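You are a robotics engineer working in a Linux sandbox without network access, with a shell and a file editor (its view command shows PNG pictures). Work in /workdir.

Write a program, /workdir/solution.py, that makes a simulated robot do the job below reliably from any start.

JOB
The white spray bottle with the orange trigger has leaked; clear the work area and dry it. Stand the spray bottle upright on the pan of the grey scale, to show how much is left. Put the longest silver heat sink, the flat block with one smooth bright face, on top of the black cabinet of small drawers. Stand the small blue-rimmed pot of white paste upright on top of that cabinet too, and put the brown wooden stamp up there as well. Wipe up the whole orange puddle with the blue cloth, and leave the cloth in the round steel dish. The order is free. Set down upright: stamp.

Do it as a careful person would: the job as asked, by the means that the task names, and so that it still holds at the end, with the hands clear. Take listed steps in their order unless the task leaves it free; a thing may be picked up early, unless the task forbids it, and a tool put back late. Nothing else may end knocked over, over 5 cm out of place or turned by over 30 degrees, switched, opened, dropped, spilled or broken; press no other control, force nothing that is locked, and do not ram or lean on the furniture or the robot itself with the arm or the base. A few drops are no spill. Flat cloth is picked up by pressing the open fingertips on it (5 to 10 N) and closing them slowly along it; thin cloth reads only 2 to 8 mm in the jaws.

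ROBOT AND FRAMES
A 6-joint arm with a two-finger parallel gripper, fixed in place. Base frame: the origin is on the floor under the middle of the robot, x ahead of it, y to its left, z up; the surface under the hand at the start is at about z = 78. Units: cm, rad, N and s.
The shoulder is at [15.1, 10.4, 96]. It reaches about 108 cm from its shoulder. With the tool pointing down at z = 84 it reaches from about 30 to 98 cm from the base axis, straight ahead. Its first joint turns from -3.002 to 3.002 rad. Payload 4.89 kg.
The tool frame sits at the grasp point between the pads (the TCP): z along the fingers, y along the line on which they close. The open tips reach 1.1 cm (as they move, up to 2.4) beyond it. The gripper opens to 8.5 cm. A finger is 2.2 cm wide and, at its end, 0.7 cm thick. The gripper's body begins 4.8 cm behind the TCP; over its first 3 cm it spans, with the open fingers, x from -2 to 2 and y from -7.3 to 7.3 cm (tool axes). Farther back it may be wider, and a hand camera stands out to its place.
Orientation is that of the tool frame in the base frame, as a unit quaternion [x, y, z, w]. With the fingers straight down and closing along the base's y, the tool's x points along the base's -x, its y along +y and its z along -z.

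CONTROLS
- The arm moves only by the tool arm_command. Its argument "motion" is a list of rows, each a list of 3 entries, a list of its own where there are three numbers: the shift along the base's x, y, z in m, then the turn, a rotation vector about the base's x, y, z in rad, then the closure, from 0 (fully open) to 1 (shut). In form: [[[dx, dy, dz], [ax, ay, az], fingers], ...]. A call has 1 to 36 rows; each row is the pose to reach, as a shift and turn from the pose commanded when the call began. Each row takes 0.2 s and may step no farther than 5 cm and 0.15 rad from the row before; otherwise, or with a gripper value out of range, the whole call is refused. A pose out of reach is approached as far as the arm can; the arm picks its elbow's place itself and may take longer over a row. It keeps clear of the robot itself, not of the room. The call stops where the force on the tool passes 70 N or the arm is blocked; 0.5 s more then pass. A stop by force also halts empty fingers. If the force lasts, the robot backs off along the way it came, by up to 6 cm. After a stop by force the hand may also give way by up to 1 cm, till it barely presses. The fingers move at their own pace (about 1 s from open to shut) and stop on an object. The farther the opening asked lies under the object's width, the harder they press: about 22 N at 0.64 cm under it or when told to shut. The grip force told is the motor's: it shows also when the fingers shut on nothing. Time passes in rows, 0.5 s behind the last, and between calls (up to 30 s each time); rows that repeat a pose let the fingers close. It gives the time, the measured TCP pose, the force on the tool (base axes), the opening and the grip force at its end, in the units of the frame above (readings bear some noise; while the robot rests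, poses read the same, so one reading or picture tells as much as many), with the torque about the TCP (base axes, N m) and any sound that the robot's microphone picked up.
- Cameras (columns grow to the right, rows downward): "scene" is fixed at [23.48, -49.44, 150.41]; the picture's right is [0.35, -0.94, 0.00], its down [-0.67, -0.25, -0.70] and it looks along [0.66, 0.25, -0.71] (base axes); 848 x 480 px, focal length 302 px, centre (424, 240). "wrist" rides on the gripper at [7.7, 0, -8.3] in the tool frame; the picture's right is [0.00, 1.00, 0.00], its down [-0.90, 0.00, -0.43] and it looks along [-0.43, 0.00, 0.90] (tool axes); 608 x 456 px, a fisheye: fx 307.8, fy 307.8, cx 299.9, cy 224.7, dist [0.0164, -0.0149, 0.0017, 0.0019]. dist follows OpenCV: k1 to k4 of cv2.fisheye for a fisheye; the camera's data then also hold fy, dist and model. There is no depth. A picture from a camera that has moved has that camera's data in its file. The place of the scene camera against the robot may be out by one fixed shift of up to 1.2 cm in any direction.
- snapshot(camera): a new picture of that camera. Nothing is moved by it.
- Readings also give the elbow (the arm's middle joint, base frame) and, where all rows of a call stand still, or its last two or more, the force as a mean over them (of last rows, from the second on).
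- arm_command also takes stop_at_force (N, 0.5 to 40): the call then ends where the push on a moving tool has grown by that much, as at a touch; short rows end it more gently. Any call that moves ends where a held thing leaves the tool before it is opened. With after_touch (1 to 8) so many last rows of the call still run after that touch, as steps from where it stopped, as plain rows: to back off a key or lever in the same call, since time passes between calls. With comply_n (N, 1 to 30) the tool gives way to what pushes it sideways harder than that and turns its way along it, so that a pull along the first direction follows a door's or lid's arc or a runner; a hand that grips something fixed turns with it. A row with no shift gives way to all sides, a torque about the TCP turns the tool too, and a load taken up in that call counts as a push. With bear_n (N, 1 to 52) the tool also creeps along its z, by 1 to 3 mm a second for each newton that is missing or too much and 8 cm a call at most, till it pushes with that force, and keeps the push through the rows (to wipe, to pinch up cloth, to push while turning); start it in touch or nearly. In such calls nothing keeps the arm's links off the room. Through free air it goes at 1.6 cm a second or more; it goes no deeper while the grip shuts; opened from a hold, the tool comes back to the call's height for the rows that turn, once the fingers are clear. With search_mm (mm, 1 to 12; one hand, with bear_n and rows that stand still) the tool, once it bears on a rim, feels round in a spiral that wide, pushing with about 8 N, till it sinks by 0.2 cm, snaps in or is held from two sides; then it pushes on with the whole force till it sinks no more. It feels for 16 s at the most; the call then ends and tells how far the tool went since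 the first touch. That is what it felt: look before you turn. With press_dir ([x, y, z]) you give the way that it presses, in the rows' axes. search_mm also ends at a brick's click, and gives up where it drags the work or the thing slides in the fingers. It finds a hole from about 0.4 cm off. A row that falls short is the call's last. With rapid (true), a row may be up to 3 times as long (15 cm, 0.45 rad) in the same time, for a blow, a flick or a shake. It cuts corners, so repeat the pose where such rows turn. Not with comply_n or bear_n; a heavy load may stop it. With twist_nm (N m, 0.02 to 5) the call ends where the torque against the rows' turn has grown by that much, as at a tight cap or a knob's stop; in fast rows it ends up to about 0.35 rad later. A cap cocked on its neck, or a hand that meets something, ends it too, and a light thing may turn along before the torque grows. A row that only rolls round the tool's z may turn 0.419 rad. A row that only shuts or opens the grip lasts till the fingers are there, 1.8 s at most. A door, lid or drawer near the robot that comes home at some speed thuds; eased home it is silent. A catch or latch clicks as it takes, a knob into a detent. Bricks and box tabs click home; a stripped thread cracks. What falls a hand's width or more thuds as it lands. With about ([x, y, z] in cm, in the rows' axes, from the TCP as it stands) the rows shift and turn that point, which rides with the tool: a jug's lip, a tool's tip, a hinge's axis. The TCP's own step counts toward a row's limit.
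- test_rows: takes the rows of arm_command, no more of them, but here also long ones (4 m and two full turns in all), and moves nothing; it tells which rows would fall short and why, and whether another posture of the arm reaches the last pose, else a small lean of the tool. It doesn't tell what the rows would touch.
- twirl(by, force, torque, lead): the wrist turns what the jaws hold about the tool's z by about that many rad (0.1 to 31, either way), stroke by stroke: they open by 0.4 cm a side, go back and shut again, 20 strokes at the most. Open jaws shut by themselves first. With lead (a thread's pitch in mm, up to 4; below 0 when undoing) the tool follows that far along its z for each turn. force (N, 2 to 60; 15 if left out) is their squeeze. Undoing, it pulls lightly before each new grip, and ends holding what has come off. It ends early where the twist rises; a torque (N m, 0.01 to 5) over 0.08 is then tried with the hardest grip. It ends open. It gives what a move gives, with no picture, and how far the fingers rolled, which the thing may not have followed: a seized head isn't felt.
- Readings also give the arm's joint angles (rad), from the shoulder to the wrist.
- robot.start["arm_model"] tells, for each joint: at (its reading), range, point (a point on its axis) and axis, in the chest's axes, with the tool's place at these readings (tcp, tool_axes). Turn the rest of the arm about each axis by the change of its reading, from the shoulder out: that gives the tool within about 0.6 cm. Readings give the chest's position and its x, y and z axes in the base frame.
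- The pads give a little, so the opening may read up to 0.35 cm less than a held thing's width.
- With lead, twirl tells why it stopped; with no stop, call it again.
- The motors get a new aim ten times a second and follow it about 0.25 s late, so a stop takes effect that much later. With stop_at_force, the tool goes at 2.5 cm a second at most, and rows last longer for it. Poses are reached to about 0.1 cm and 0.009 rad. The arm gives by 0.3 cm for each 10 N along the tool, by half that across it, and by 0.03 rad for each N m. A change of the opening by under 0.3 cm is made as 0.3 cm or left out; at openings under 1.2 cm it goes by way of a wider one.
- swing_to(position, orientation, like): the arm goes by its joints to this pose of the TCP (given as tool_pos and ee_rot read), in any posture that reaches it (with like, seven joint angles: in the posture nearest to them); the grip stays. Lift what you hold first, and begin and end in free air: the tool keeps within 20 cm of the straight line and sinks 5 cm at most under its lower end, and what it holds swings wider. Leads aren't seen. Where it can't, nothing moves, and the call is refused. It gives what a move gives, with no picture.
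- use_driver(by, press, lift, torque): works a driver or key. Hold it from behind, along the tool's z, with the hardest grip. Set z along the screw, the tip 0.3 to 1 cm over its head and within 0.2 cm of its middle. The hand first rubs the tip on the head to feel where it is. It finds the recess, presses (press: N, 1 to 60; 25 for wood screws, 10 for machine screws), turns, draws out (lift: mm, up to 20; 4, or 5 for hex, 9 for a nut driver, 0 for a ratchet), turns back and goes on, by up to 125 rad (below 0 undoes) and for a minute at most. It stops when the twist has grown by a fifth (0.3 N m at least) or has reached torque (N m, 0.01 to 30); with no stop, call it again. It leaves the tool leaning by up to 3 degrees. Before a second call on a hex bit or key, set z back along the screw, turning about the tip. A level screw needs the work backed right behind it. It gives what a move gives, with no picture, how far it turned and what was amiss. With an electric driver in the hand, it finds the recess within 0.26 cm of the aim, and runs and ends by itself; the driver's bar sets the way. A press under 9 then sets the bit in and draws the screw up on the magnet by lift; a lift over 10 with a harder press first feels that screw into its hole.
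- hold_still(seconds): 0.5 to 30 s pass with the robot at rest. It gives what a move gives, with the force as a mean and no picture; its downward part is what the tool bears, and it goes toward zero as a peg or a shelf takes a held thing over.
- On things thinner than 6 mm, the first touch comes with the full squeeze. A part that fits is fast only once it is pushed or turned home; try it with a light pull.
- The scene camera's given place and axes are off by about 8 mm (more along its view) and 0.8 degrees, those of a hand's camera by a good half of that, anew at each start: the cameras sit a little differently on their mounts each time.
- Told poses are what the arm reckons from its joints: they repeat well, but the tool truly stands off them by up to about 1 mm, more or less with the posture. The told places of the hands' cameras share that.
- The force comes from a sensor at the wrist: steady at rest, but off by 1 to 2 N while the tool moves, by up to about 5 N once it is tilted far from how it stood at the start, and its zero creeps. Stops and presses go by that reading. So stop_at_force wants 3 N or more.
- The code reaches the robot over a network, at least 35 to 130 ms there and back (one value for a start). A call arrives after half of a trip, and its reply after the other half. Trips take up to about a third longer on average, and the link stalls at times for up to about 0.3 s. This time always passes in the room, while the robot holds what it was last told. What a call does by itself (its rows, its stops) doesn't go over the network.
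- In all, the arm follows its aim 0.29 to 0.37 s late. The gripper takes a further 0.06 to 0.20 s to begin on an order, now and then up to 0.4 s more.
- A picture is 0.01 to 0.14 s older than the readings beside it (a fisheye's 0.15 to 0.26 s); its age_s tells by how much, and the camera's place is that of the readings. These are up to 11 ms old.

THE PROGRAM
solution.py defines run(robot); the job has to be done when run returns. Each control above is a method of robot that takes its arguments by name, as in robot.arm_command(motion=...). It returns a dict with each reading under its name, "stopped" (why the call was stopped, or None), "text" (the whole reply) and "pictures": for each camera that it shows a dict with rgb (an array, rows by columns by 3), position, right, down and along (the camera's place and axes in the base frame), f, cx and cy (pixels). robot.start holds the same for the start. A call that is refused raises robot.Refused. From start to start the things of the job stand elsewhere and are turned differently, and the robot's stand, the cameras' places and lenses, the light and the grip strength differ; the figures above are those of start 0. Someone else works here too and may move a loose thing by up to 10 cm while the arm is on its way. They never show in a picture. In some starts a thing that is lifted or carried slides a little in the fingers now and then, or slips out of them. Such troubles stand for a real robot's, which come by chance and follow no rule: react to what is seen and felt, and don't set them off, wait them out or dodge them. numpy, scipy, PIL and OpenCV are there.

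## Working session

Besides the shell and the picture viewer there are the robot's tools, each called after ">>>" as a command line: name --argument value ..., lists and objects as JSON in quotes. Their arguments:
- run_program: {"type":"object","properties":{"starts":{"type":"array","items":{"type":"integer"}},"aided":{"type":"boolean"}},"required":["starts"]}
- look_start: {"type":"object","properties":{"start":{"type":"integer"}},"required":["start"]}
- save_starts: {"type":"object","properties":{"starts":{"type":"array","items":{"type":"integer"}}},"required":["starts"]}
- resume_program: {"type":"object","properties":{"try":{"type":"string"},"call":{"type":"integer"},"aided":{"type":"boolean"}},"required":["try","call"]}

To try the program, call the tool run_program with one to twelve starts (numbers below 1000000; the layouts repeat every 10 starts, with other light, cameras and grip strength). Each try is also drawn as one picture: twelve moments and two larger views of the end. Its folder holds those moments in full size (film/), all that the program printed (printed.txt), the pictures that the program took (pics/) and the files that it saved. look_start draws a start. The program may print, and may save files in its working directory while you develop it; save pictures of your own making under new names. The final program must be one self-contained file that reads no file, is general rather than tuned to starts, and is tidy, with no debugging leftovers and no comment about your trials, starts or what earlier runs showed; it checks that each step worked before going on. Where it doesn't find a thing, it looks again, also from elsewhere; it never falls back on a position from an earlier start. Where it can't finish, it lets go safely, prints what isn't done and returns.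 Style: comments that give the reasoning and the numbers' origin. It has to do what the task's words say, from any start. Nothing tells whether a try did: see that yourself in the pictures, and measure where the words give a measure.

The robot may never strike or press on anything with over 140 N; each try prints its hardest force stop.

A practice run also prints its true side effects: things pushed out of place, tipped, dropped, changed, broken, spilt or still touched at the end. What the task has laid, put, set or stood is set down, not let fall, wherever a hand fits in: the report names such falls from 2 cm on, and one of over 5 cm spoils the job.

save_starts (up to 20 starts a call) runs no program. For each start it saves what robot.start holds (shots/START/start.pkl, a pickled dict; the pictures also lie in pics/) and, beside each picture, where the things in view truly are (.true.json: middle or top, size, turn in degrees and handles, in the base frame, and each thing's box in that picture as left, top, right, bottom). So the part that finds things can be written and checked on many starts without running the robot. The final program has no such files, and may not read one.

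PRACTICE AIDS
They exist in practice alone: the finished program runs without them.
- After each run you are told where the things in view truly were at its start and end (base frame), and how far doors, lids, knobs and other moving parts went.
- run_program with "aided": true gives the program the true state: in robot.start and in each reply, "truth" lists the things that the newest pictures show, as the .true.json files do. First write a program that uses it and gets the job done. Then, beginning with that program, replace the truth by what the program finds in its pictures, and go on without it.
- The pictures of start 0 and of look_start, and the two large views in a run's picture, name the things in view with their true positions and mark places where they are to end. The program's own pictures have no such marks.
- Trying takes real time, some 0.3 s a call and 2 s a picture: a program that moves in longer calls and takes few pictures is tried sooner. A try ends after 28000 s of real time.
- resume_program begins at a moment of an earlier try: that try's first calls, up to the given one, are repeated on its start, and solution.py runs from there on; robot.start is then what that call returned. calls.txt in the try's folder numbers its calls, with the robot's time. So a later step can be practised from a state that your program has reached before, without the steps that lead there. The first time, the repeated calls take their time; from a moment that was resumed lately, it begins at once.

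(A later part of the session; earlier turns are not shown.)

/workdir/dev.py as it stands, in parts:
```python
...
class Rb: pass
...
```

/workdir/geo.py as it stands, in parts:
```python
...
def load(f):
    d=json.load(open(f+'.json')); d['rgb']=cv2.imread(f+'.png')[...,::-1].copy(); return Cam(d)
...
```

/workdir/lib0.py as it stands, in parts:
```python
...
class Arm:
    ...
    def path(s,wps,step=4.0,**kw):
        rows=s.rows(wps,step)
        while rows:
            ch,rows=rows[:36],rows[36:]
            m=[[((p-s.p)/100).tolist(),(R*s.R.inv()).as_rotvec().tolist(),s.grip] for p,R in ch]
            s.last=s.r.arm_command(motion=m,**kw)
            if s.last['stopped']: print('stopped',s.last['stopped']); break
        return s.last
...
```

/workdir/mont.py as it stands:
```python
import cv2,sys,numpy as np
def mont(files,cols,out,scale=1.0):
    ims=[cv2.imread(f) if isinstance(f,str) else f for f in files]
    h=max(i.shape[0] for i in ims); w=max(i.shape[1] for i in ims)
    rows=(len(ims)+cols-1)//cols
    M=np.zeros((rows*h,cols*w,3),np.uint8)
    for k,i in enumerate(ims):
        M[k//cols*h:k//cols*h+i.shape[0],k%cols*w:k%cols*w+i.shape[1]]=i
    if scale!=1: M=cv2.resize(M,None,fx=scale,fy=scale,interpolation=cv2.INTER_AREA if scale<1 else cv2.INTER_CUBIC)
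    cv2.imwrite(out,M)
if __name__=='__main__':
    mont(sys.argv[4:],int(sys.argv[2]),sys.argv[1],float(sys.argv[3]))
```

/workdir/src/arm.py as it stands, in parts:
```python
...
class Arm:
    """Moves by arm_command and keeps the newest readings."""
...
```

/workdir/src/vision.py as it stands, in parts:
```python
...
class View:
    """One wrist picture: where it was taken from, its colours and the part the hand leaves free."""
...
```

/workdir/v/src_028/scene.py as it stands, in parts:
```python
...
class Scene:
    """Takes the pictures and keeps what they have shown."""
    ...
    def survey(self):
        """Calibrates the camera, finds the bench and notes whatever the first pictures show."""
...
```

```bash
cd /workdir && cat src/job.py
```

```text
# --------------------------------------------------------------------------------------
# Moving the solid things
# --------------------------------------------------------------------------------------
class Goal(NamedTuple):
    base: Shape             # what the thing is put on
    spots: tuple            # places on that, in its own axes, in the order of preference


# The pan's middle is 1.8 cm behind the scale's. Spots 13 cm apart leave room for the open fingers.
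GOALS = {
    BOTTLE: Goal(SCALE, ((1.8, 0),)),
    POT: Goal(CABINET, ((-0.5, -13), (-0.5, 0), (-0.5, 13))),
    STAMP: Goal(CABINET, ((-0.5, 13), (-0.5, 0), (-0.5, -13))),
    SINK: Goal(CABINET, ((0, 0), (0, -13), (0, 13))),
}


class Grip(NamedTuple):
    """How a shape is taken."""
    hold: tuple             # the point between the pads, in the shape's axes
    width: float            # of the shape between the jaws
    every: float            # the jaws fit at every so many degrees round it
    leans: tuple            # of the hand, in the order of preference
    turn: float = 0         # about the jaws' line, to bring a fallen shape up

    @property
    def opening(self):
        """1.5 cm to either side cover the error of its place; wider jaws would meet its neighbours sooner."""
        return min(self.width + 3.0, FULL_GAP)

    def fingers(self, at):
        """Where the two open fingers are at this pose."""
        return at.p + np.outer((-0.5, 0.5), self.opening * at.rot[:, 1])


# The bottle hangs from its head, behind the trigger. What goes on the cabinet is held with a lean:
# an upright hand would hardly reach there, and the wrist would meet the hooks on the wall.
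# A fallen thing is brought up by swinging the hand from its lean over to the other side. Near the
# bench that can end at -66 degrees, or with the camera underneath at 50 (60 for the tall bottle).
LEANS = (22, 28, 35)
GRIPS = {
    BOTTLE: Grip((-0.6, 0, 21.2), 2.4, 180, (0, 12, -12)),
    POT: Grip((0, 0, 1.7), 6.3, 15, LEANS),
    STAMP: Grip((0, 0, 5.5), 2.4, 15, LEANS),
    SINK: Grip((0, 0, 1.4), 5.8, 180, LEANS),
    BOTTLE_LEFT: Grip((-3.5, 0, 2.6), 8.0, 360, (-30,), 91),
    BOTTLE_RIGHT: Grip((-3.5, 0, 2.6), 8.0, 360, (-30,), 91),
    STAMP_FLAT: Grip((2.5, 0, 1.3), 2.4, 360, (28, -40), 90),
    STAMP_ON_EDGE: Grip((2.5, 0, 1.4), 2.4, 360, (40, -52), 106),
    POT_ON_SIDE: Grip((0.4, 0, 3.2), 6.3, 360, (28, -45), 90),
    POT_UPSIDE_DOWN: Grip((0, 0, 1.7), 6.3, 45, (28, -45), 90),
    SINK_ON_SIDE: Grip((0, 0, 3.8), 2.8, 180, (28, -40), 90),
    SINK_ON_END: Grip((0.2, 0, 7.5), 5.8, 360, (28, -45), 90),
    SINK_UPSIDE_DOWN: Grip((0, 0, 1.4), 5.8, 180, (28, -40), 90),
}
STANDOFF = 9.0      # the hand lines up this far back along its fingers
HOVER = 7.0         # a thing is brought this high over its place before it is lowered
TRIES = 12          # bringing a fallen thing up may take three of them
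MISSES = 3          # touching the wrong thing more often would push it out of place


def setback(height, lean, width):
    """How far back from a hold at this height the TCP stays, for the pads' corners to clear the support by 0.4 cm."""
    cos, sin = math.cos(math.radians(lean)), abs(math.sin(math.radians(lean)))
    return max(0.0, tip_reach(width) + (0.4 + 1.1 * sin - height) / cos)


class Mover:
    """Takes a solid thing to its goal, looking before every touch and after every release."""

    def __init__(self, scene, shape):
        self.scene, self.arm = scene, scene.arm
        self.shape, self.goal = shape, GOALS[shape]
        self.task = f"the {shape.name} onto the {self.goal.base.name}"
        self.missed = []        # the grasps that met something else, or shut on the wrong width

    def arrived(self, thing):
        """Whether the thing stands on its goal, with its middle well inside the edges."""
        base = self.scene.things[self.goal.base.name]
        x, y, z = (thing.p - base.p) @ turn_z(base.yaw)
        if thing.shape is not self.shape or z < 1:
            return False
        if base.shape is SCALE:         # the pan is 14 cm square, the bottle's foot up to 8 cm wide
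            return math.hypot(x - self.goal.spots[0][0], y) < 3.0
        return abs(x) < 4.0 and abs(y) < 16.0

    def run(self):
        """Returns whether the thing had to be moved."""
        scene, name = self.scene, self.shape.name
        if self.goal.base.name not in scene.things:
            scene.find(self.goal.base)
        thing, fell, misses = scene.find(self.shape), False, 0
        for attempt in range(TRIES + 1):
            if self.arrived(thing) and not fell:        # what fell onto its goal hasn't been set down yet
                return attempt > 0
            if attempt == TRIES or misses == MISSES:
                raise Failed(f"{attempt} attempts didn't get it there")
            try:
                step = self.deliver if thing.shape is self.shape else self.bring_up
                thing, fell = step(thing, Obstacles(scene, thing)), False
            except (Lost, Missed) as trouble:
                self.arm.set_gap(FULL_GAP)
                if isinstance(trouble, Lost):
                    scene.things[name], fell = thing._replace(p=np.append(self.arm.pose.p[:2], thing.p[2])), True
                else:
                    misses += 1
                scene.look_over()
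                scene.seek(self.shape, scene.views)
                thing = None
            thing = thing or scene.find(self.shape)

    def way_in(self, grasp):
        """The poses by which the hand comes to a grasp, from there outward."""
        ready = grasp.backed(STANDOFF)
        top = self.arm.raised(ready)
        return [grasp, grasp.backed(3)] + [ready.toward(top, share) for share in np.linspace(0, 1, 5)]

    def feasible(self, grasp, down):
        """Whether the arm gets to the grasp, on to where it sets the thing down, and away from there."""
        arm, (_, _, ready, *_, top) = self.arm, self.way_in(grasp)
        over, away = down.shifted(z=HOVER), down.backed(STANDOFF)
        fetch = [arm.raised(arm.pose), top._replace(p=HUB), top, ready, grasp, ready, top]
        return arm.kinematics.reaches(over) and arm.can_pass(*fetch, over, down, away, arm.raised(away))

    def grasps(self, thing, obstacles, lean, back, first):
        """(cost, pose) for each heading at which the jaws fit, counted from `first`."""
        grip = GRIPS[thing.shape]
        for yaw in np.arange(first % grip.every - 360, 360, grip.every):
            grasp = Pose(thing.world(grip.hold), yaw, lean).backed(back)
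            if self.arm.kinematics.reaches(grasp):
                # Fingers that come down within 2 cm of where they missed before are likely to miss again.
                again = sum(cdist(grip.fingers(grasp), grip.fingers(missed)).min(1).max() < 2 for missed in self.missed)
                yield obstacles.crowding(self.way_in(grasp), gap=grip.opening) + abs(yaw) / 200 + 5 * again, grasp

    def deliver(self, thing, obstacles):
        """Carries the upright thing to its goal; returns it as seen there, or None if it has to be found anew."""
        arm, scene, grip = self.arm, self.scene, GRIPS[thing.shape]
        options = [(cost + abs(lean - grip.leans[0]) / 10, grasp) for lean in grip.leans for cost, grasp in
                   self.grasps(thing, obstacles, lean, setback(grip.hold[2], lean, grip.width), thing.yaw)]
        grasp = cheapest(options, lambda grasp: self.feasible(grasp, self.target(grasp)[0]))
        grasp = self.pick(thing, grasp, obstacles)
        if not grasp:
            return None
        down, placed = self.target(grasp)
        over = down.shifted(z=HOVER)
        carry = max(over.p[2], grasp.p[2] + 10)     # 10 cm under its foot clear the dish and the small parts
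        arm.travel(over, carry, obstacles.places_to_pass(arm.pose.p, over.p))
        if self.goal.base is SCALE:                 # the scale is loose, too
            view = scene.look()
            view.hide(placed.points + (0, 0, HOVER))
            scene.confirm(scene.things[SCALE.name], [view]) or scene.seek(SCALE, [view])
            down, placed = self.target(grasp)
            arm.move(down.shifted(z=HOVER))
        scene.things[self.shape.name] = placed
        self.set_down(down)
        return scene.confirm(placed, [scene.look()])

    def target(self, grasp):
        """The hand's pose, and the thing, once it stands on the first free spot of its goal."""
        base, thing = self.scene.things[self.goal.base.name], self.scene.things[self.shape.name]
        others = [other.p for other in self.scene.things.values() if other is not thing and other.p[2] > base.top - 1]
        spot = max((base.world((x, y, base.top - base.p[2])) for x, y in self.goal.spots),
                   key=lambda spot: min([10.0] + [level_distance(spot, other) for other in others]))
        turn = (base.yaw if base.shape is CABINET else 0.0) - grasp.yaw
        down = Pose(spot + turn_z(turn) @ (grasp.p - thing.p), grasp.yaw + turn, grasp.lean)
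        return down, Thing(self.shape, spot, thing.yaw + turn)

    def swings(self, thing, obstacles, lean, turn):
        """The two best grasps at this lean for turning a fallen thing by `turn`.

        Each comes with its cost, and with the hand's pose after the turn, over the origin.
        """
        grip = GRIPS[thing.shape]
        after = lean - math.copysign(turn, lean)
        height = -((thing.points - thing.world(grip.hold)) @ turn_z(thing.yaw) @ turn_y(turn))[:, 2].min()
        back = max(setback(grip.hold[2], lean, grip.width), setback(height, after, grip.width))
        # The shape's +x goes up. So the hand heads that way if it swings forward, else the other way.
        firsts = [thing.yaw + 180 * (lean > 0)] if turn else [thing.yaw, thing.yaw + 180]
        grasps = [option for first in firsts for option in self.grasps(thing, obstacles, lean, back, first)]
        return [(cost, grasp, pose(0, 0, height, 0, after).backed(back))
                for cost, grasp in sorted(grasps, key=lambda option: option[0])[:2] if cost < math.inf]

    def bring_up(self, thing, obstacles):
        """Turns a fallen thing up by a quarter turn and sets it on the open bench.

        Where it lies too close to something for that, it is first laid there the right way round.
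        """
        grip = GRIPS[thing.shape]
        place = obstacles.open_place((thing.p + HUB) / 2, 9, shun=("orange", "cloth"))

        def next_cost(yaw):
            laid = Thing(thing.shape, place - turn_z(yaw) @ (grip.hold[0], 0, 0), yaw)
            return min([12] + [4 + swing[0] for lean in grip.leans
                               for swing in self.swings(laid, obstacles, lean, grip.turn)])

        options, headings = [], range(-180, 181, 30)
        later = [next_cost(yaw) for yaw in headings]
        for lean, turn in [(lean, grip.turn) for lean in grip.leans] + [(lean, 0) for lean in (0, 25, -25, 45)]:
            for cost, grasp, turned in self.swings(thing, obstacles, lean, turn):
                load = np.column_stack([(thing.points[::5] - grasp.p) @ grasp.rot, np.zeros(len(thing.points[::5]))])
                carry = max(grasp.p[2], BENCH_Z + turned.p[2]) + 12
                for yaw in headings:
                    down = Pose(place + turn_z(yaw) @ turned.p, yaw, turned.lean)
                    start, end = grasp.backed(5).at_height(carry), down.at_height(carry)
                    away = down.backed(STANDOFF)
                    total = (cost + obstacles.crowding([start.toward(end, k / 6) for k in range(7)], load, grip.width)
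                             + obstacles.crowding([down, away, away.shifted(z=12)]) + abs(yaw - grasp.yaw) / 200)
                    if not turn:
                        total += np.interp(wrap(thing.yaw + yaw - grasp.yaw), headings, later)
                    options.append((total, (grasp, down, carry)))
        grasp, down, carry = cheapest(options, lambda plan: self.feasible(*plan[:2]))
        if self.pick(thing, grasp, obstacles):
            self.arm.travel(down.shifted(z=HOVER), carry)
            self.scene.things[self.shape.name] = Thing(self.shape, place)
            self.set_down(down)

    def pick(self, thing, grasp, obstacles):
        """Lifts the thing off its support; returns the grasp, or None if it isn't as expected."""
        arm, scene, grip = self.arm, self.scene, GRIPS[thing.shape]
        # Someone may move it while the hand is on its way, so look from above and again from close by.
        arm.travel(self.way_in(grasp)[-1])
        for near in (False, True):
            ready = grasp.backed(STANDOFF)
            if near:
                tight = obstacles.crowding(self.way_in(grasp)[2:]) > obstacles.TIGHT
                arm.set_gap(grip.opening if tight else FULL_GAP)        # wide open, the jaws hide the least
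                if arm.move(ready, **(dict(step=0.5, stop_at_force=10) if tight else {})):
                    self.miss(grasp, arm.pose.shifted(z=3))
            views = best_views(thing, [scene.look()], 1)
            if not views:       # the hand hides it
                continue
            seen = scene.confirm(thing, views, -0.3)        # it has been told apart; this is about its place
            turn = wrap(2 * (seen.yaw - thing.yaw)) / 2 if seen else 0
            if not seen or level_distance(seen.p, thing.p) > 1.5 or abs(turn) > 15:
                return None
            thing, grasp = seen, Pose(seen.p + turn_z(turn) @ (grasp.p - thing.p), grasp.yaw + turn, grasp.lean)
        arm.set_gap(grip.opening)
        if arm.move(grasp.backed(5), grasp, step=0.5, stop_at_force=10) and arm.pose.p[2] > grasp.p[2] + 0.4:
            self.miss(grasp, ready)
        arm.grip()
        if abs(arm.gap - grip.width) > 0.7:
            arm.set_gap(grip.opening)
            self.miss(grasp, ready)
        # Close to the cabinet the drawers' handles overhang the thing: draw it out from under them.
        clear, cabinet = grasp.shifted(z=0.5), scene.things[CABINET.name]
        x, y, z = ((thing.points - cabinet.p) @ turn_z(cabinet.yaw)).T
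        if z.min() < 1 and abs(y).min() < 20 and x.max() < -7:
            clear = clear._replace(p=clear.p - max(0.0, x.max() + 11) * turn_z(cabinet.yaw)[:, 0])
        arm.move(grasp.shifted(z=0.5), clear, clear.backed(5), step=1)
        return grasp

    def miss(self, grasp, retreat):
        self.missed.append(grasp)
        self.arm.move(retreat, step=2)
        raise Missed

    def set_down(self, down):
        """Lowers the held thing till its support takes it (it may have slid in the fingers) and lets go."""
        arm = self.arm
        if not (arm.move(down.shifted(z=2.5), step=1, stop_at_force=4)
                or arm.move(down.shifted(z=-1.5), step=0.12, stop_at_force=5)):
            raise Failed("nothing is there to bear it")
        arm.set_gap(FULL_GAP)
        arm.move(arm.pose.backed(STANDOFF), step=2)


def cheapest(options, feasible=lambda choice: True):
    """The feasible choice with the least cost among (cost, choice) pairs."""
    for cost, choice in sorted(options, key=lambda option: option[0]):
        if cost < math.inf and feasible(choice):
            return choice
    raise Failed("it is out of reach")
```

```bash
cd /workdir && cat src/cloth.py src/main.py src/devwrap.py build.sh chk.sh
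```

```text
# --------------------------------------------------------------------------------------
# The cloth and the puddle
# --------------------------------------------------------------------------------------
CLOTH_HIGH = BENCH_Z + 32       # held by its middle, the 32 cm cloth hangs 23 cm at most
WAD_SPREAD = 13.0               # cloth that lies within this radius hangs short enough for the dish
# Balls round the held wad, in the tool's axes: its corners hang under the camera, its fold sticks out opposite.
WAD = np.array([(6, 0, 9, 5), (-6, 0, 4, 4)], float)
# The corners touch down first and stay, as the hand draws on and sinks; then it doubles back over them.
FOLD = ((-9, 0, 26), (-9, 0, 20), (-1, 0, 10), (8, 0, 7), (8, 0, 11), (2, 0, 11), (-2, 0, 7))
# The wad hangs wider than the dish. Circling on the way down draws each corner over the rim in turn.
STOW = [(5 * math.cos(2 * math.pi * turn) - 1, 5 * math.sin(2 * math.pi * turn), 22 - 2.5 * turn)
        for turn in np.linspace(0, 4, 33)] + [(-1.5, 0, 9)]
WIPES = 5           # one should do; the others are for what it leaves


class Wiper:
    """Folds the cloth into a wad, wipes up the puddle with it and leaves it in the dish.

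    Spread out, or merely hanging from its middle, the cloth is too large for the 13 cm dish.
    """
    task = "the puddle wiped up and the cloth in the dish"

    def __init__(self, scene):
        self.scene, self.arm = scene, scene.arm
        # Cloth can hang over the bench's edge, so it is sought 6 cm beyond.
        self.grid = Grid(widened(scene.bench, 6), 0.25)
        cloth = self.cloth_places(scene.views, BENCH_Z)
        self.place = middle_of(cloth if len(cloth) else scene.bench)        # where the cloth was last
        self.wipes = 0
        self.stowings = 0

    def run(self):
        """Returns whether anything had to be done."""
        arm, scene = self.arm, self.scene
        if DISH.name not in scene.things:
            scene.find(DISH)
        # Where the bottle stood there may be more of the puddle than the first pictures showed.
        views = [scene.look(at) for at in SECOND_SURVEY] if scene.spill is None else scene.look_at(scene.spill)
        scene.puddle = joined(scene.puddle, scene.wet_places(views))
        last = None
        for attempt in range(TRIES + 1):
            cloth, views = self.find_cloth()
            wet = len(scene.puddle) and self.wipes < WIPES
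            if not wet and self.in_dish(views):
                break
            if attempt == TRIES:
                raise Failed(f"{TRIES} attempts didn't get the cloth into the dish")
            spread = np.percentile(np.linalg.norm(cloth - self.place[:2], axis=1), 99)
            P('  cloth', self.place.round(1), cloth.mean(0).round(1), 'area', len(cloth) / 16, 'spread', round(spread, 1), 'wet', len(scene.puddle) / 16, last)
            try:
                self.pinch(cloth)
                if last == "stowed" or last != "folded" and spread > WAD_SPREAD:
                    self.place, last = self.fold(), "folded"
                else:
                    self.dry()
                    self.place, last = self.stow(), "stowed"
            except Lost:
                arm.set_gap(FULL_GAP)
                self.place, last = arm.pose.at_height(BENCH_Z).p, None
        if last == "stowed":
            self.tamp()
        if len(scene.puddle) or not self.wipes:
            raise Failed("orange is left on the bench" if self.wipes else "the puddle can't be found")
        return attempt > 0

    def cloth_places(self, views, z):
        """The places (x, y) at the height z that the cloth covers from all sides."""
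        share, seen = self.grid.share(views, "cloth", z)
        blue = ndimage.binary_opening((share > 0.6) & (seen >= 2), iterations=2)
        patch = ndimage.binary_fill_holes(largest_patch(blue))
        return self.grid.xy[patch & (patch.sum() * self.grid.cell ** 2 > 50)]   # the tightest wad covers twice that

    def find_cloth(self):
        """The cloth's places and the views that show it: looks where it was last, then over the whole bench."""
        for poses in ((), SURVEY[:6], SECOND_SURVEY):
            if poses:
                cloth = self.cloth_places([self.scene.look(at) for at in poses], BENCH_Z + 2)
                if not len(cloth):
                    continue
                self.place = middle_of(cloth)
            views = self.scene.look_at(self.place)
            cloth = self.cloth_places(views, BENCH_Z + 2)
            # Farther off than someone would move it, a part of it may be out of the pictures.
            if len(cloth) and level_distance(middle_of(cloth), self.place) < 12:
                self.place = middle_of(cloth)
                return cloth, views
        raise Failed("the cloth can't be found")

    def in_dish(self, views):
        """Whether the dish's rim is seen round the cloth, with no more than a corner sticking out."""
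        dish = self.scene.things[DISH.name]
        starts = self.place + box(range(-4, 5), range(-4, 5), (0,))      # the rim is only about 1 cm wide
        full = settled(best_of(scored(Thing(FULL_DISH, start), views) for start in starts), views)
        # Someone may have moved the dish with the cloth in it; it takes a better match to believe that.
        if full.merit < (0.0 if level_distance(full.p, dish.p) < 2 else 0.18):
            return False
        self.scene.things[DISH.name] = dish._replace(p=full.p)
        cloth = self.cloth_places(views, BENCH_Z + 5)
        outside = (np.linalg.norm(cloth - full.p[:2], axis=1) > 7.5).sum() * self.grid.cell ** 2
        P('  in_dish rim', round(full.score, 2), (full.p - dish.p).round(1), 'area', len(cloth) / 16, 'outside', outside)
        # A corner covers about 25 square cm. Each further stowing is a risk, so it is given more leeway.
        return len(cloth) > 0 and outside < min(15 + 15 * self.stowings, 60)

    def pinch(self, cloth):
        """Presses the open fingertips on the cloth's middle, shuts them slowly along it and lifts it."""
        arm, dish = self.arm, self.scene.things[DISH.name]
        if level_distance(self.place, dish.p) < 5:
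            at, gap = Pose(dish.p), 6.0         # the dish's floor is 9.6 cm wide
        else:
            obstacles = Obstacles(self.scene)
            places = [self.place[:2], *cloth[::len(cloth) // 40]]
            poses = [pose(*place, BENCH_Z, yaw) for place in places for yaw in (0, 45, -45, -90)]
            at, gap = cheapest((obstacles.crowding([at.shifted(z=z) for z in (2.5, 8, 16)]) + abs(at.yaw) / 100
                                + level_distance(at.p, self.place) / 5, at) for at in poses), FULL_GAP
        arm.set_gap(gap)
        arm.travel(at.shifted(z=12), CLOTH_HIGH)
        if not (arm.move(at.shifted(z=6), step=1, stop_at_force=6) or arm.move(at, step=0.4, stop_at_force=6)):
            raise Failed("the bench isn't felt under the cloth")
        # Cloth is pinched under 5 to 10 N. Three rows build that up, and the jaws take 2 s to shut.
        arm.grip([arm.closure] * 3 + np.linspace(arm.closure, 1, 11)[1:].tolist() + [1.0] * 3, bear_n=8)
        arm.move(arm.raised(at, CLOTH_HIGH), step=3)
        if not arm.holding:
            raise Lost

    def fold(self):
        """Lays the hanging cloth down on open bench, gathered and doubled; returns the place."""
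        arm = self.arm
        lane = Obstacles(self.scene).open_place(arm.pose.p, 15, shun=("orange",))
        path = [Pose(lane + offset) for offset in FOLD]
        arm.travel(path[0], CLOTH_HIGH)
        arm.move(*path[1:], step=2.5)
        arm.set_gap(FULL_GAP)
        return lane

    def poses_beside(self, place):
        """Poses 18 cm to either side of a place, from where the held cloth doesn't hide it; the freest first."""
        obstacles = Obstacles(self.scene)
        poses = [pose(place[0] + 6, place[1] + side, CLOTH_HIGH) for side in (18, -18)]
        costs = [obstacles.crowding([at], WAD) + level_distance(at.p, HUB) / 100 for at in poses]
        return [poses[k] for k in np.argsort(costs) if costs[k] < max(1.5, min(costs) + 0.1)]

    def dry(self):
        """Wipes, and looks from the sides, until no more of the puddle shows."""
        scene = self.scene
        while len(scene.puddle) and self.wipes < WIPES:
            middle, radius = cv2.minEnclosingCircle(scene.puddle.astype(np.float32))
            self.wipe(middle, max(radius - 0.5, 1.5))
            self.wipes += 1
            scene.puddle = scene.wet_places([scene.look(at, CLOTH_HIGH) for at in self.poses_beside(middle)])
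            P('  wet', len(scene.puddle) / 16, scene.puddle.mean(0) if len(scene.puddle) else '')

    def wipe(self, middle, radius):
        """One turn round the puddle's edge, then a spiral inward, so that nothing is smeared out."""
        arm = self.arm
        start = pose(middle[0] + radius, middle[1], BENCH_Z)
        arm.travel(start.shifted(z=16), CLOTH_HIGH)
        arm.move(start.shifted(z=8), step=2)
        arm.move(start, step=0.4, stop_at_force=5)
        turns = np.arange(0, 1 + radius / 2, 0.1)       # 2 cm from turn to turn: a fingertip's width
        radii, angles = np.minimum(radius, radius - 2 * (turns - 1)), 2 * np.pi * turns
        arm.move(*(pose(middle[0] + r * math.cos(a), middle[1] + r * math.sin(a), arm.pose.p[2])
                   for r, a in zip(radii, angles)), step=1.6, bear_n=8)
        arm.move(arm.pose.at_height(CLOTH_HIGH), step=3)

    def stow(self):
        """Lowers the wad into the dish and lets go; returns the place."""
        arm, scene = self.arm, self.scene
        dish = scene.things[DISH.name]
        for at in self.poses_beside(dish.p) + [pose(dish.p[0] + 14, dish.p[1] + 28, HIGH), Pose(HUB, -45)]:
            views = [scene.look(at, CLOTH_HIGH)]
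            seen = scene.confirm(dish, views) or scene.seek(DISH, views)
            if seen:
                break
        else:
            del scene.things[DISH.name]
            raise Failed("the dish can't be found")
        obstacles = Obstacles(scene, seen)
        paths = [[Pose(seen.p + turn_z(yaw) @ offset, yaw) for offset in STOW] for yaw in range(-90, 91, 30)]
        path = cheapest((obstacles.crowding(path[::3], WAD[1:]) + abs(path[0].yaw) / 200, path) for path in paths)
        arm.travel(path[0], CLOTH_HIGH)
        arm.move(*path[1:], step=3)
        arm.move(path[-1].at_height(BENCH_Z + 3.5), step=0.5, stop_at_force=10)
        arm.set_gap(6.0)
        arm.move(arm.pose.shifted(z=9), step=2)
        arm.set_gap(FULL_GAP)
        self.stowings += 1
        return seen.p

    def tamp(self):
        """Presses the wad down into the dish with both fingertips, twice and crosswise, where the hand has room."""
        arm, dish = self.arm, self.scene.things[DISH.name]
        obstacles, gap = Obstacles(self.scene, dish), 4.5
        arm.set_gap(gap)
        for yaw in (-90, 0):
            low, over = (Pose(dish.p, yaw).shifted(z=z) for z in (3, 16))
            if obstacles.crowding([low, over], gap=gap) < obstacles.TIGHT:
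                arm.travel(over, over.p[2])
                arm.move(low, step=0.5, stop_at_force=15)
                arm.move(over, step=2)
        arm.set_gap(FULL_GAP)


def middle_of(places):
    """The point of the bench halfway between the extremes of these places (x, y)."""
    return np.append((places.min(0) + places.max(0)) / 2, BENCH_Z)


# --------------------------------------------------------------------------------------
# The job
# --------------------------------------------------------------------------------------
ROUNDS = 3      # one to do the job, one to check and mend it, and one to check again


def run(robot):
    arm = Arm(robot)
    scene = Scene(arm)
    try:
        scene.survey()
    except (Failed, robot.Refused) as error:
        print(f"Nothing is done: {error}")
        return
    # The solid things go first, which clears the bench for the cloth.
    jobs = [Mover(scene, shape) for shape in GOALS] + [Wiper(scene)]
    undone = {}
    # Each job looks before it acts, so a round in which none has to act is the final check.
    for _ in range(ROUNDS):
        acted = False
        for job in jobs:
            try:
                if undone.pop(job, None):       # whatever went wrong may have moved things
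                    scene.look_over()
                acted |= job.run()
            except (Failed, robot.Refused) as error:
                undone[job] = f"Not done: {job.task} ({error})"
                P('  FAILED', undone[job])
                arm.let_go_safely()
        if not acted and not undone:
            break
    with contextlib.suppress(Failed, robot.Refused):
        arm.travel(Pose(HUB))       # there the hand is clear of everything
    print("\n".join(undone.values()) or "The job is done.")


# ---- development logging (not part of the final program)
import pickle, traceback, sys
_run = run
def run(robot):
    out = open('log.txt', 'w'); L = []; TRU = {}
    def P(*x): print(*x, file=out, flush=True)
    globals()['P'] = P
    def who():
        f = sys._getframe(2); n = []
        while f:
            if f.f_code.co_name not in ('command', 'move', 'run', '<listcomp>', '<genexpr>', 'look') and f.f_globals is globals(): n.append(f.f_code.co_name)
            f = f.f_back
        return '<'.join(n[:3])
    class R:
        start = robot.start; Refused = robot.Refused; last = robot.start; n = 0
        def __getattr__(self, k):
            def call(**kw):
                r = getattr(robot, k)(**kw); self.n += 1
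                if k == 'snapshot':
                    w = dict(r['pictures']['wrist']); cv2.imwrite(f'w{len(L):03}.png', w.pop('rgb'))
                    L.append(dict(pictures={'wrist': w}, truth=r.get('truth', []), reading={a: self.last[a] for a in ('tool_pos', 'ee_rot', 'finger_gap')}, tag=who(), call=self.n))
                    P(f'#{self.n} view {len(L)-1}', who())
                    if len(L) % 20 == 0: pickle.dump(dict(start=dict(robot.start), views=L), open('log.pkl', 'wb'))
                    for t in r.get('truth', []):
                        if 'centre' in t and t['name'] in TRU and 'small heat' not in t['name'] and 'trigger' not in t['name'] and 'drawer' not in t['name'] and 'resistor' not in t['name'] and np.linalg.norm(np.subtract(t['centre'], TRU[t['name']])) > 0.3: P('  TRUE', t['name'], TRU[t['name']], '->', t['centre'], 'yaw', t.get('yaw'), 'tilt', t.get('tilt'), t.get('top_z', ''))
                        if 'cloth' in t['name'] and 'steel dish' in TRU and np.hypot(*np.subtract(t['centre'], TRU['steel dish'])[:2]) < 12: P('  CLOTH', np.subtract(t['centre'], TRU['steel dish']).round(1), 'top', t['top_z'], [(round(float(np.hypot(*np.subtract(c, TRU['steel dish'])[:2])), 1), c[2]) for c in t['own_corners']])
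                        if 'centre' in t: TRU[t['name']] = t['centre']
                elif k == 'test_rows': P(f'#{self.n} test', r['text'][:160])
                elif 'tool_pos' in r:
                    self.last = r
                    extra = [l for l in r['text'].split('\n') if 'sound' in l or 'hear' in l or 'microph' in l]
                    if k != 'hold_still' or extra: P(f"#{self.n} {r['time_s']:.0f}s", who(), np.round(r['tool_pos'], 1).tolist(), 'Fz', r['force'][2], 'gap', r['finger_gap'], ('STOP ' + r['stopped'][:110]) if r['stopped'] else '', extra or '', [l for l in r['text'].split('\n') if 'out of reach' in l] or '')
                return r
            return call
    note = Scene.note; NM = {v: k for k, v in globals().items() if isinstance(v, Shape)}
    def _note(self, t):
        r = note(self, t); P('  note', NM[t.shape], t.p.round(1).tolist(), round(t.yaw), round(t.score, 2)); return r
    Scene.note = _note
    try: _run(R())
    except Exception: traceback.print_exc(file=out); traceback.print_exc(); out.flush()
    pickle.dump(dict(start={k: v for k, v in robot.start.items()}, views=L), open('log.pkl', 'wb'))
#!/bin/bash
# usage: build.sh main_file [dev]
cd /workdir
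if [ -n "$2" ]; then
cat src/head.py src/arm.py src/vision.py src/calib.py src/scene.py src/job.py src/cloth.py src/$1.py src/devwrap.py > solution.py
else
cat src/head.py src/arm.py src/vision.py src/calib.py src/scene.py src/job.py src/cloth.py src/$1.py | grep -v '^ *P(' > solution.py
fi
python3 -m py_compile solution.py && wc -l solution.py
#!/bin/bash
for d in runs/$1_start*; do echo "== ${d#runs/} $(grep -c '^#' $d/log.txt) $(tail -1 $d/printed.txt | cut -c1-80)"; grep -n "FAILED\|left the tool\|REJECTED\|out of reach\|fall short\|miss<\|Traceback\|note [A-Z]*_\|passed its limit\|blocked" $d/log.txt | cut -c1-${2:-130}; done
```

View /workdir/runs/028_start147/film.png

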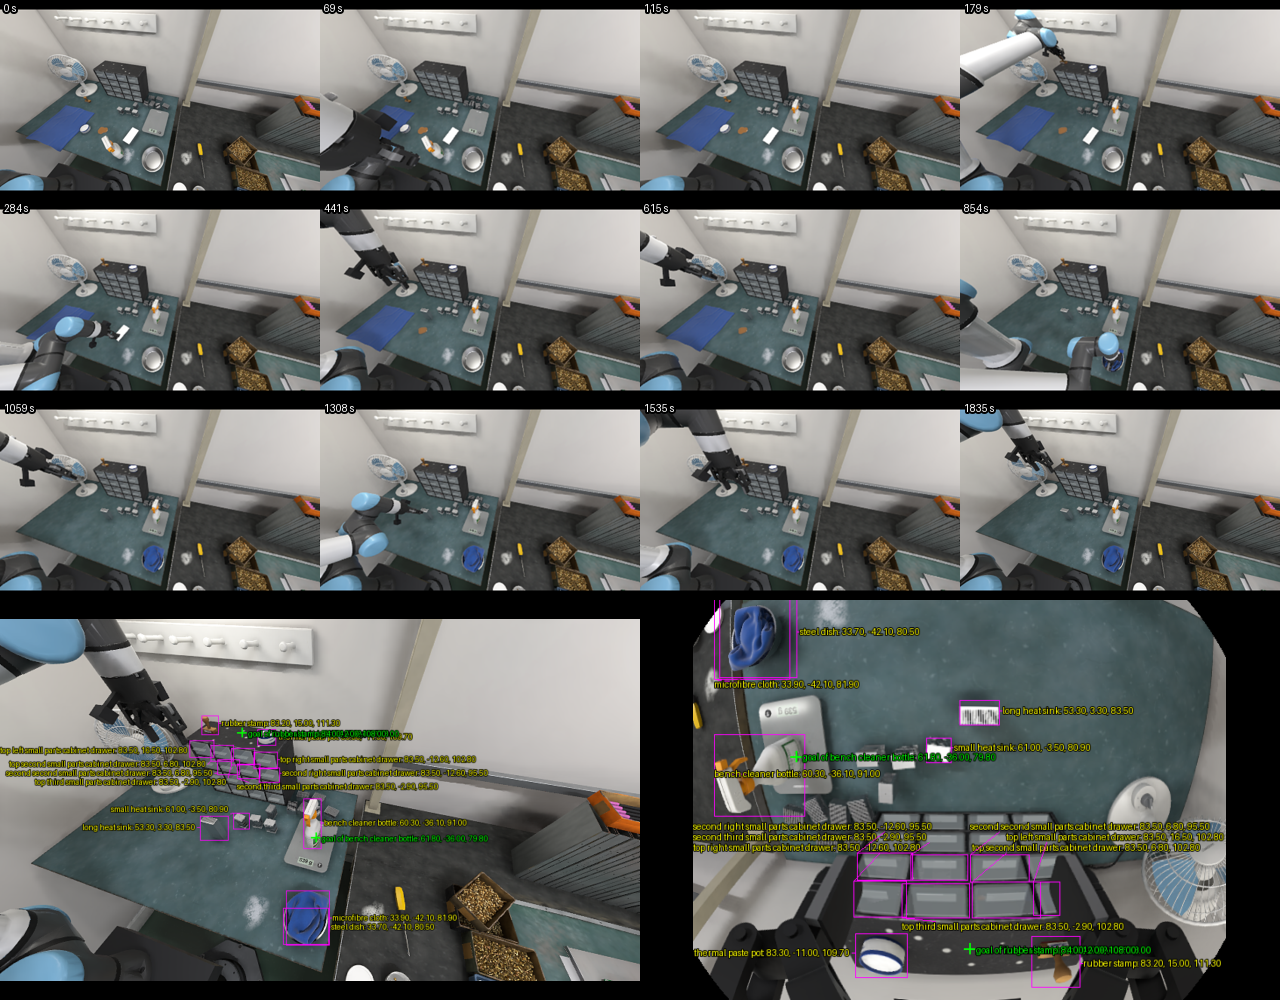

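View /workdir/runs/028_start148/film.png

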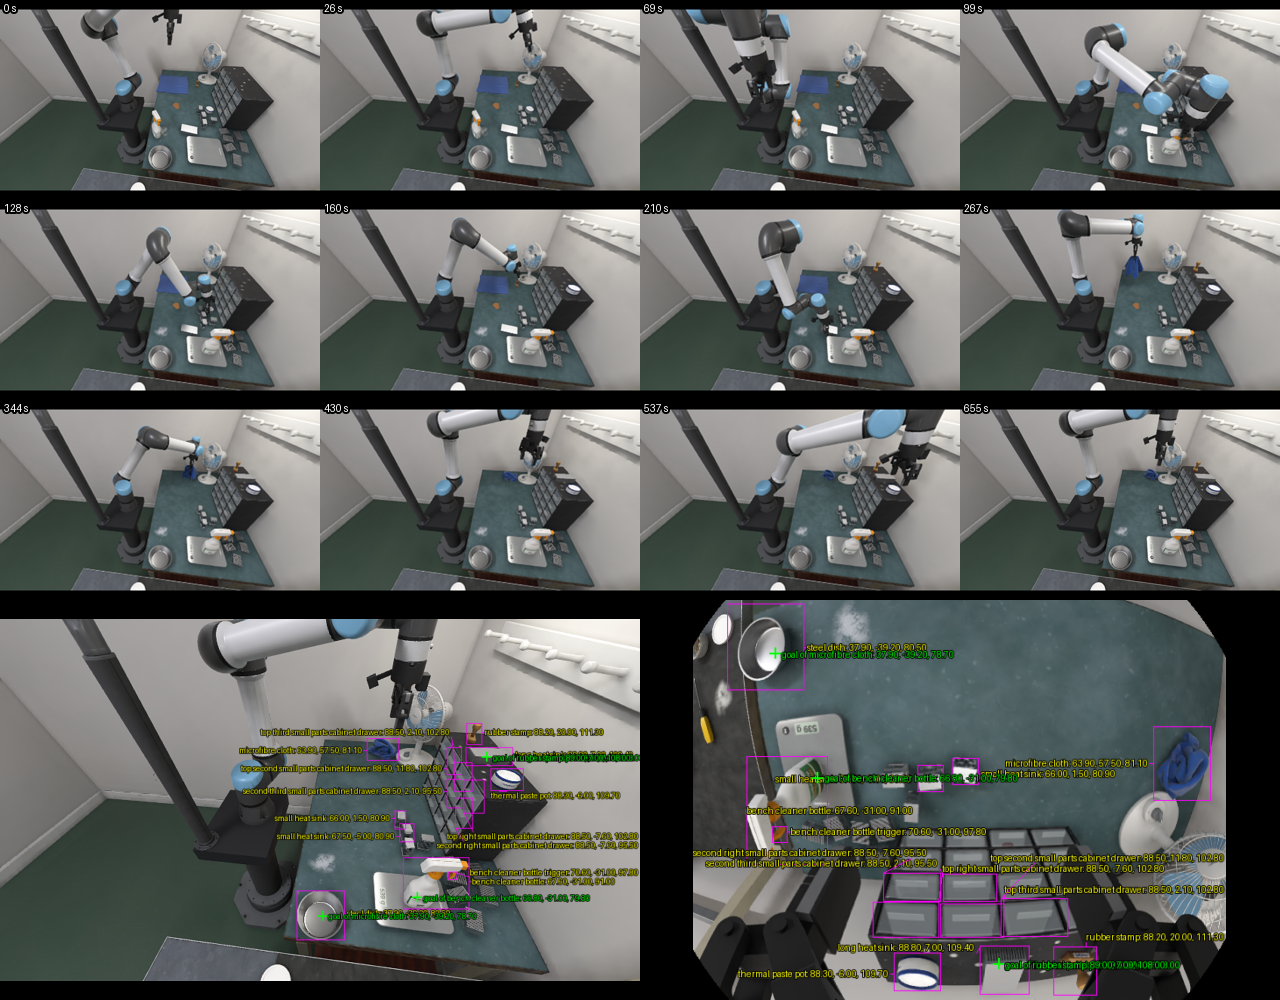

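```bash
cd /workdir && ls runs/028_start147/pics | wc -l; ls runs/028_start147/pics | head -8; cat runs/028_start147/pics/$(ls runs/028_start147/pics | grep json | sed -n 5p); echo; sed -n 95,330p runs/028_start147/calls.txt | cut -c1-150 | grep -v "hold_still" | head -170
```

```text
640
000_scene.json
000_scene.png
000_wrist.json
000_wrist.png
003_wrist.json
003_wrist.png
007_wrist.json
007_wrist.png
{"position": [34.34, 30.07, 131.23], "right": [0.0001, 1.0, -0.0007], "down": [0.9029, 0.0002, 0.4297], "along": [0.4297, -0.0006, -0.9029], "f": 307.8, "cx": 299.9, "cy": 224.7, "fy": 307.8, "dist": [0.0164, -0.0149, 0.0017, 0.0019], "model": "fisheye", "age_s": 0.201}
96 163.1 s snapshot
97 164.5 s arm_command
98 168.9 s arm_command
99 170.4 s arm_command
100 172.3 s arm_command
101 176.3 s arm_command
102 178.8 s arm_command
103 184.5 s arm_command
104 186.2 s arm_command
105 187.9 s arm_command
107 189.0 s snapshot
108 192.8 s arm_command
110 193.9 s snapshot
111 196.1 s arm_command
113 197.2 s snapshot
114 200.6 s test_rows
115 202.6 s arm_command
117 203.7 s snapshot
118 206.2 s arm_command
120 207.3 s snapshot
121 211.7 s arm_command
122 214.1 s arm_command
123 216.1 s arm_command
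124 219.4 s arm_command
125 221.7 s arm_command
126 224.5 s arm_command
128 225.6 s snapshot
129 228.0 s arm_command
131 229.1 s snapshot
132 231.7 s arm_command
134 232.7 s snapshot
135 234.7 s arm_command
137 235.8 s snapshot
138 238.1 s arm_command
140 239.2 s snapshot
141 241.8 s arm_command
143 242.8 s snapshot
144 244.8 s arm_command
146 245.9 s snapshot
147 247.8 s arm_command
149 248.9 s snapshot
150 254.1 s arm_command
152 255.2 s snapshot
153 269.4 s arm_command
155 270.5 s snapshot
156 272.4 s arm_command
158 273.5 s snapshot
159 277.0 s test_rows
160 279.0 s arm_command
162 280.1 s snapshot
163 282.6 s arm_command
165 283.7 s snapshot
166 288.3 s arm_command
167 290.5 s arm_command
168 292.4 s arm_command
169 296.6 s arm_command
170 298.7 s arm_command
171 302.3 s arm_command
173 303.4 s snapshot
174 305.8 s arm_command
176 306.9 s snapshot
177 309.4 s arm_command
179 310.5 s snapshot
180 312.4 s arm_command
182 313.5 s snapshot
183 316.1 s arm_command
185 317.2 s snapshot
186 319.5 s arm_command
188 320.6 s snapshot
189 322.6 s arm_command
191 323.7 s snapshot
192 325.6 s arm_command
194 326.7 s snapshot
195 331.9 s arm_command
197 333.0 s snapshot
198 345.7 s arm_command
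200 346.8 s snapshot
201 348.9 s arm_command
203 350.1 s snapshot
204 354.2 s arm_command
206 355.3 s snapshot
207 358.2 s arm_command
209 359.3 s snapshot
210 366.1 s test_rows
211 368.0 s arm_command
213 369.1 s snapshot
214 371.7 s arm_command
216 372.8 s snapshot
217 374.1 s arm_command
218 378.5 s arm_command
219 380.2 s arm_command
220 382.2 s arm_command
221 387.5 s arm_command
222 390.1 s arm_command
223 395.4 s arm_command
224 397.3 s arm_command
225 399.0 s arm_command
226 404.8 s arm_command
228 405.8 s snapshot
229 408.0 s arm_command
231 409.1 s snapshot
232 413.5 s arm_command
234 414.6 s snapshot
235 418.3 s arm_command
237 419.4 s snapshot
238 425.4 s test_rows
239 428.3 s arm_command
241 429.4 s snapshot
242 431.8 s arm_command
244 432.9 s snapshot
245 436.5 s arm_command
247 437.6 s snapshot
248 439.5 s arm_command
250 440.6 s snapshot
251 445.4 s arm_command
253 446.5 s snapshot
254 449.3 s arm_command
256 450.4 s snapshot
257 457.6 s test_rows
258 459.5 s arm_command
260 460.6 s snapshot
261 463.0 s arm_command
263 464.1 s snapshot
264 467.6 s arm_command
266 468.7 s snapshot
267 470.7 s arm_command
269 471.8 s snapshot
270 476.6 s arm_command
272 477.7 s snapshot
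273 480.4 s arm_command
275 481.5 s snapshot
276 488.2 s test_rows
277 490.3 s arm_command
279 491.4 s snapshot
280 493.8 s arm_command
282 494.8 s snapshot
283 498.4 s arm_command
285 499.5 s snapshot
286 501.6 s arm_command
288 502.7 s snapshot
289 507.0 s arm_command
291 508.1 s snapshot
292 510.8 s arm_command
294 511.9 s snapshot
295 518.9 s test_rows
296 520.8 s arm_command
298 521.9 s snapshot
299 524.3 s arm_command
301 525.4 s snapshot
302 529.0 s arm_command
304 530.1 s snapshot
305 532.0 s arm_command
307 533.3 s snapshot
308 537.9 s arm_command
310 539.0 s snapshot
311 542.0 s arm_command
313 543.0 s snapshot
314 551.1 s test_rows
315 553.0 s arm_command
317 554.1 s snapshot
318 556.5 s arm_command
320 557.6 s snapshot
321 561.2 s arm_command
323 562.4 s snapshot
324 564.6 s arm_command
326 565.7 s snapshot
327 570.2 s arm_command
329 571.3 s snapshot
330 574.1 s arm_command
```

```bash
cd /workdir && cat dev.py rp.py ed.py
```

```text
import time,sys,os,pickle
exec(''.join(open('/workdir/src/'+f+'.py').read() for f in ('head','arm','vision','calib','scene','job','cloth') if os.path.exists('/workdir/src/'+f+'.py')))
from mont import mont
np.set_printoptions(precision=2,suppress=True,linewidth=200)
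TN={'spray bottle':'bench cleaner bottle','heat sink':'long heat sink','paste pot':'thermal paste pot','stamp':'rubber stamp','steel dish':'steel dish','scale':'parts scale pan','cabinet':'small parts cabinet top'}
class Rb: pass
def load(d,survey=True):
    """-> scene (surveyed, replayed from the log), all views"""
    L=pickle.load(open(f'/workdir/runs/{d}/log.pkl','rb')); rb=Rb(); rb.start=L['start']; sc=Scene(Arm(rb)); T={}; V=[]
    for r in L['views']:
        T=dict(T,**{t['name']:t for t in r.get('truth',[])})
        v=View(sc.camera,r['pictures']['wrist'],r['reading']); v.tag=r['tag']; v.T=T; v.reading=r['reading']; v.call=r['call']; V.append(v)
    if survey:
        it=iter(V)
        def look(at=None,*a,**k):
            v=next(it); sc.views.append(v); return v
        sc.look=look; sc.survey()
    return sc,V
def truth(shape,T):
    t=T[TN[shape.name]]; y=t['yaw']
    if shape is SCALE: return Thing(shape,np.array(t['top'])-[1.8,0,1.8],0)
    if shape is CABINET: return Thing(shape,np.array(t['top'])-[0,0,30],0)
    p=np.array(t['centre']); p[2]=t['foot_top_z'][0]
    if shape is BOTTLE: p=p+turn_z(y)@[1,0,0]
    if shape is STAMP: y+=90
    return Thing(shape,p,y)
def err(f,t):
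    per=f.shape.period; e=(f.yaw-t.yaw+per/2)%per-per/2 if per else 0
    return f"{f.shape.name[-4:]} {f.score:.2f}({f.p[0]-t.p[0]:.1f},{f.p[1]-t.p[1]:.1f},{e:.0f})".replace('0.','.')
def draw(v,things=()):
    im=v.rgb[...,::-1].copy()
    for t in things:
        for c,p in t.shape.parts: cv2.polylines(im,[cv2.convexHull(v.project(t.world(p)).round().astype(np.int32))],True,(0,0,255),1)
    return im
def classes(v):
    im=np.zeros_like(v.rgb)
    for n,c in [('bench',(60,60,0)),('teal',(60,110,0)),('black',(30,30,60)),('grey',(150,150,150)),('light',(255,255,255)),('blue',(255,120,0)),('cloth',(255,0,0)),('orange',(0,128,255)),('display',(0,255,0))]: im[v.colour[n]>0]=c
    im[v.free==0]=v.rgb[v.free==0][:,::-1]//2+np.array([60,0,60],np.uint8)
    return im
"""replay helpers: the scene as it stood at a line of log.txt"""
from dev import *
import re,ast,builtins
P=lambda *a:None
NM={v:k for k,v in globals().items() if isinstance(v,Shape)}
BYN={**{k:v for v,k in NM.items()},**{s.name:s for s in (*GOALS,CABINET,SCALE,DISH)}}
class Lazy:
    def __init__(s,d,L,cam):
        s.d,s.L,s.cam,s.c=d,L,cam,{}; s.T=[]; T={}
        for r in L['views']: T=dict(T,**{t['name']:t for t in r.get('truth',[])}); s.T.append(T)
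    def __len__(s): return len(s.L['views'])
    def __getitem__(s,k):
        if isinstance(k,slice): return [s[i] for i in range(*k.indices(len(s)))]
        if k not in s.c:
            r=s.L['views'][k]; w=dict(r['pictures']['wrist'])
            if 'rgb' not in w: w['rgb']=cv2.imread(f'/workdir/runs/{s.d}/'+('views/' if s.d<'020' else 'w')+f'{k:03}.png')
            v=View(s.cam,w,r['reading']); v.tag=r['tag']; v.T=s.T[k]; v.k=k; v.reading=r['reading']; s.c[k]=v
        return s.c[k]
def opened(d):
    f=f'/workdir/runs/{d}/meta.pkl'
    L=pickle.load(open(f if os.path.exists(f) else f.replace('meta','log'),'rb')); rb=Rb(); rb.start=L['start']; sc=Scene(Arm(rb)); V=Lazy(d,L,sc.camera); n=[0]
    def look(*a,**k):
        v=V[n[0]]; n[0]+=1; sc.views.append(v); return v
    sc.look=look; sc.look_at=lambda *a,**k:[look(),look()]; sc.survey(); sc.log=open(f'/workdir/runs/{d}/log.txt').read().split('\n'); sc.V=V; sc.things0=dict(sc.things)
    return sc,V
def upto(sc,view):
    """things as noted before that view was taken; views up to and with it"""
    for l in sc.log:
        m=re.match(r'#\d+ view (\d+)',l)
        if m and int(m[1])>=view: break
        m=re.match(r'  note (.+?) (\[.*?\]) (\S+) (\S+)',l)
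        if m and m[1] in BYN: sh=BYN[m[1]]; sc.things[sh.name]=Thing(sh,np.array(ast.literal_eval(m[2])),float(m[3]),float(m[4]))
    sc.views=sc.V[:9]+sc.V[max(9,view-7):view+1]
def after(sc,pat):
    """indices of the first view after each log line that holds pat"""
    out=[];on=False
    for l in sc.log:
        if pat in l: on=True
        m=re.match(r'#\d+ view (\d+)',l)
        if m and on: out.append(int(m[1])); on=False
    return out
def crop(v,p,r=110,things=(),cls=False):
    im=classes(v) if cls else draw(v,things); c=v.project(np.array(p,float)).astype(int)
    im=cv2.copyMakeBorder(im,400,400,400,400,cv2.BORDER_CONSTANT); c=np.clip(c,-250,800)+400
    return im[c[1]-r:c[1]+r,c[0]-r:c[0]+r].copy()
def show(t): return f"{NM[t.shape]} {t.p.round(1).tolist()} y{t.yaw:.0f} s{t.score:.2f}"
def rep(f,a,b):
    s=open('src/'+f).read(); assert s.count(a)==1,(f,a,s.count(a)); open('src/'+f,'w').write(s.replace(a,b))
def span(f,a,b,new):
    s=open('src/'+f).read(); i=s.index(a); j=s.index(b,i) if b else len(s); open('src/'+f,'w').write(s[:i]+new+s[j:])
```

>>> save_starts --starts '[142,143,144,145,146,147,148,149,150,151]'

```text
shots/142: start.pkl, pics/000_scene.true.json, pics/000_wrist.true.json
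shots/143: start.pkl, pics/000_scene.true.json, pics/000_wrist.true.json
shots/144: start.pkl, pics/000_scene.true.json, pics/000_wrist.true.json
shots/145: start.pkl, pics/000_scene.true.json, pics/000_wrist.true.json
shots/146: start.pkl, pics/000_scene.true.json, pics/000_wrist.true.json
shots/147: start.pkl, pics/000_scene.true.json, pics/000_wrist.true.json
shots/148: start.pkl, pics/000_scene.true.json, pics/000_wrist.true.json
shots/149: start.pkl, pics/000_scene.true.json, pics/000_wrist.true.json
shots/150: start.pkl, pics/000_scene.true.json, pics/000_wrist.true.json
shots/151: start.pkl, pics/000_scene.true.json, pics/000_wrist.true.json
```

```bash
cd /workdir && cat > rc.py <<'EOF'
"""replay of clean-build runs from pics/"""
from rp import *
import glob,json
class CLazy:
    def __init__(s,d,start,cam):
        s.f=sorted(glob.glob(f'/workdir/runs/{d}/pics/*_wrist.json'),key=lambda f:int(os.path.basename(f).split('_')[0]))[1:]; s.cam=cam; s.c={}
        s.calls=[int(os.path.basename(f).split('_')[0]) for f in s.f]
        w=start['pictures']['wrist']; R=Rotation.from_quat(start['ee_rot']).as_matrix()
        s.A=R.T@np.array([w['right'],w['down'],w['along']]).T; s.o=R.T@(np.array(w['position'])-start['tool_pos'])
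    def __len__(s): return len(s.f)
    def at(s,call): return s[s.calls.index(call)]
    def __getitem__(s,k):
        if isinstance(k,slice): return [s[i] for i in range(*k.indices(len(s)))]
        if k not in s.c:
            w=json.load(open(s.f[k])); w['rgb']=cv2.imread(s.f[k][:-4]+'png')[...,::-1].copy()
            R=np.array([w['right'],w['down'],w['along']]).T@s.A.T
            rd=dict(tool_pos=np.array(w['position'])-R@s.o,ee_rot=Rotation.from_matrix(R).as_quat(),finger_gap=8.5)
            v=View(s.cam,w,rd); v.k=k; v.reading=rd; v.call=s.calls[k]; s.c[k]=v
        return s.c[k]
def copened(d):
    rb=Rb(); rb.start=pickle.load(open(f'/workdir/shots/{d.split("start")[1]}/start.pkl','rb')); sc=Scene(Arm(rb)); V=CLazy(d,rb.start,sc.camera); n=[0]
    def look(*a,**k):
        v=V[n[0]]; n[0]+=1; sc.views.append(v); return v
    sc.look=look; sc.look_at=lambda *a,**k:[look(),look()]; sc.survey(); sc.V=V; sc.things0=dict(sc.things)
    return sc,V
EOF
cat mont.py; ls runs/028_start147/pics | grep png | tr '\n' ' ' | sed 's/_wrist.png//g' | cut -c1-700
```

```text
import cv2,sys,numpy as np
def mont(files,cols,out,scale=1.0):
    ims=[cv2.imread(f) if isinstance(f,str) else f for f in files]
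    h=max(i.shape[0] for i in ims); w=max(i.shape[1] for i in ims)
    rows=(len(ims)+cols-1)//cols
    M=np.zeros((rows*h,cols*w,3),np.uint8)
    for k,i in enumerate(ims):
        M[k//cols*h:k//cols*h+i.shape[0],k%cols*w:k%cols*w+i.shape[1]]=i
    if scale!=1: M=cv2.resize(M,None,fx=scale,fy=scale,interpolation=cv2.INTER_AREA if scale<1 else cv2.INTER_CUBIC)
    cv2.imwrite(out,M)
if __name__=='__main__':
    mont(sys.argv[4:],int(sys.argv[2]),sys.argv[1],float(sys.argv[3]))
000_scene.png 000 003 007 010 014 017 021 024 028 032 036 039 043 046 051 055 064 072 076 079 084 088 1000 1004 1007 1011 1014 1017 101 1020 1023 1026 1030 1033 1036 1039 1042 1045 1049 1052 1056 1059 105 1062 1065 1069 1072 1075 1078 1081 1084 1088 108 1091 1094 1097 1100 1103 1107 1110 1114 1117 1120 1123 1127 1130 1133 1136 113 116 130 133 136 141 144 154 157 160 163 167 170 173 176 180 184 187 191 195 204 207 210 213 217 220 223 226 230 233 236 240 243 247 250 264 267 270 274 278 281 284 288 291 294 298 302 305 308 311 314 319 322 325 328 331 334 339 342 345 348 351 354 359 362 365 368 371 374 379 382 385 388 391 394 399 402 405 408 411 414 418 422 425 428 431 434 438 441 445 448 451 454
```

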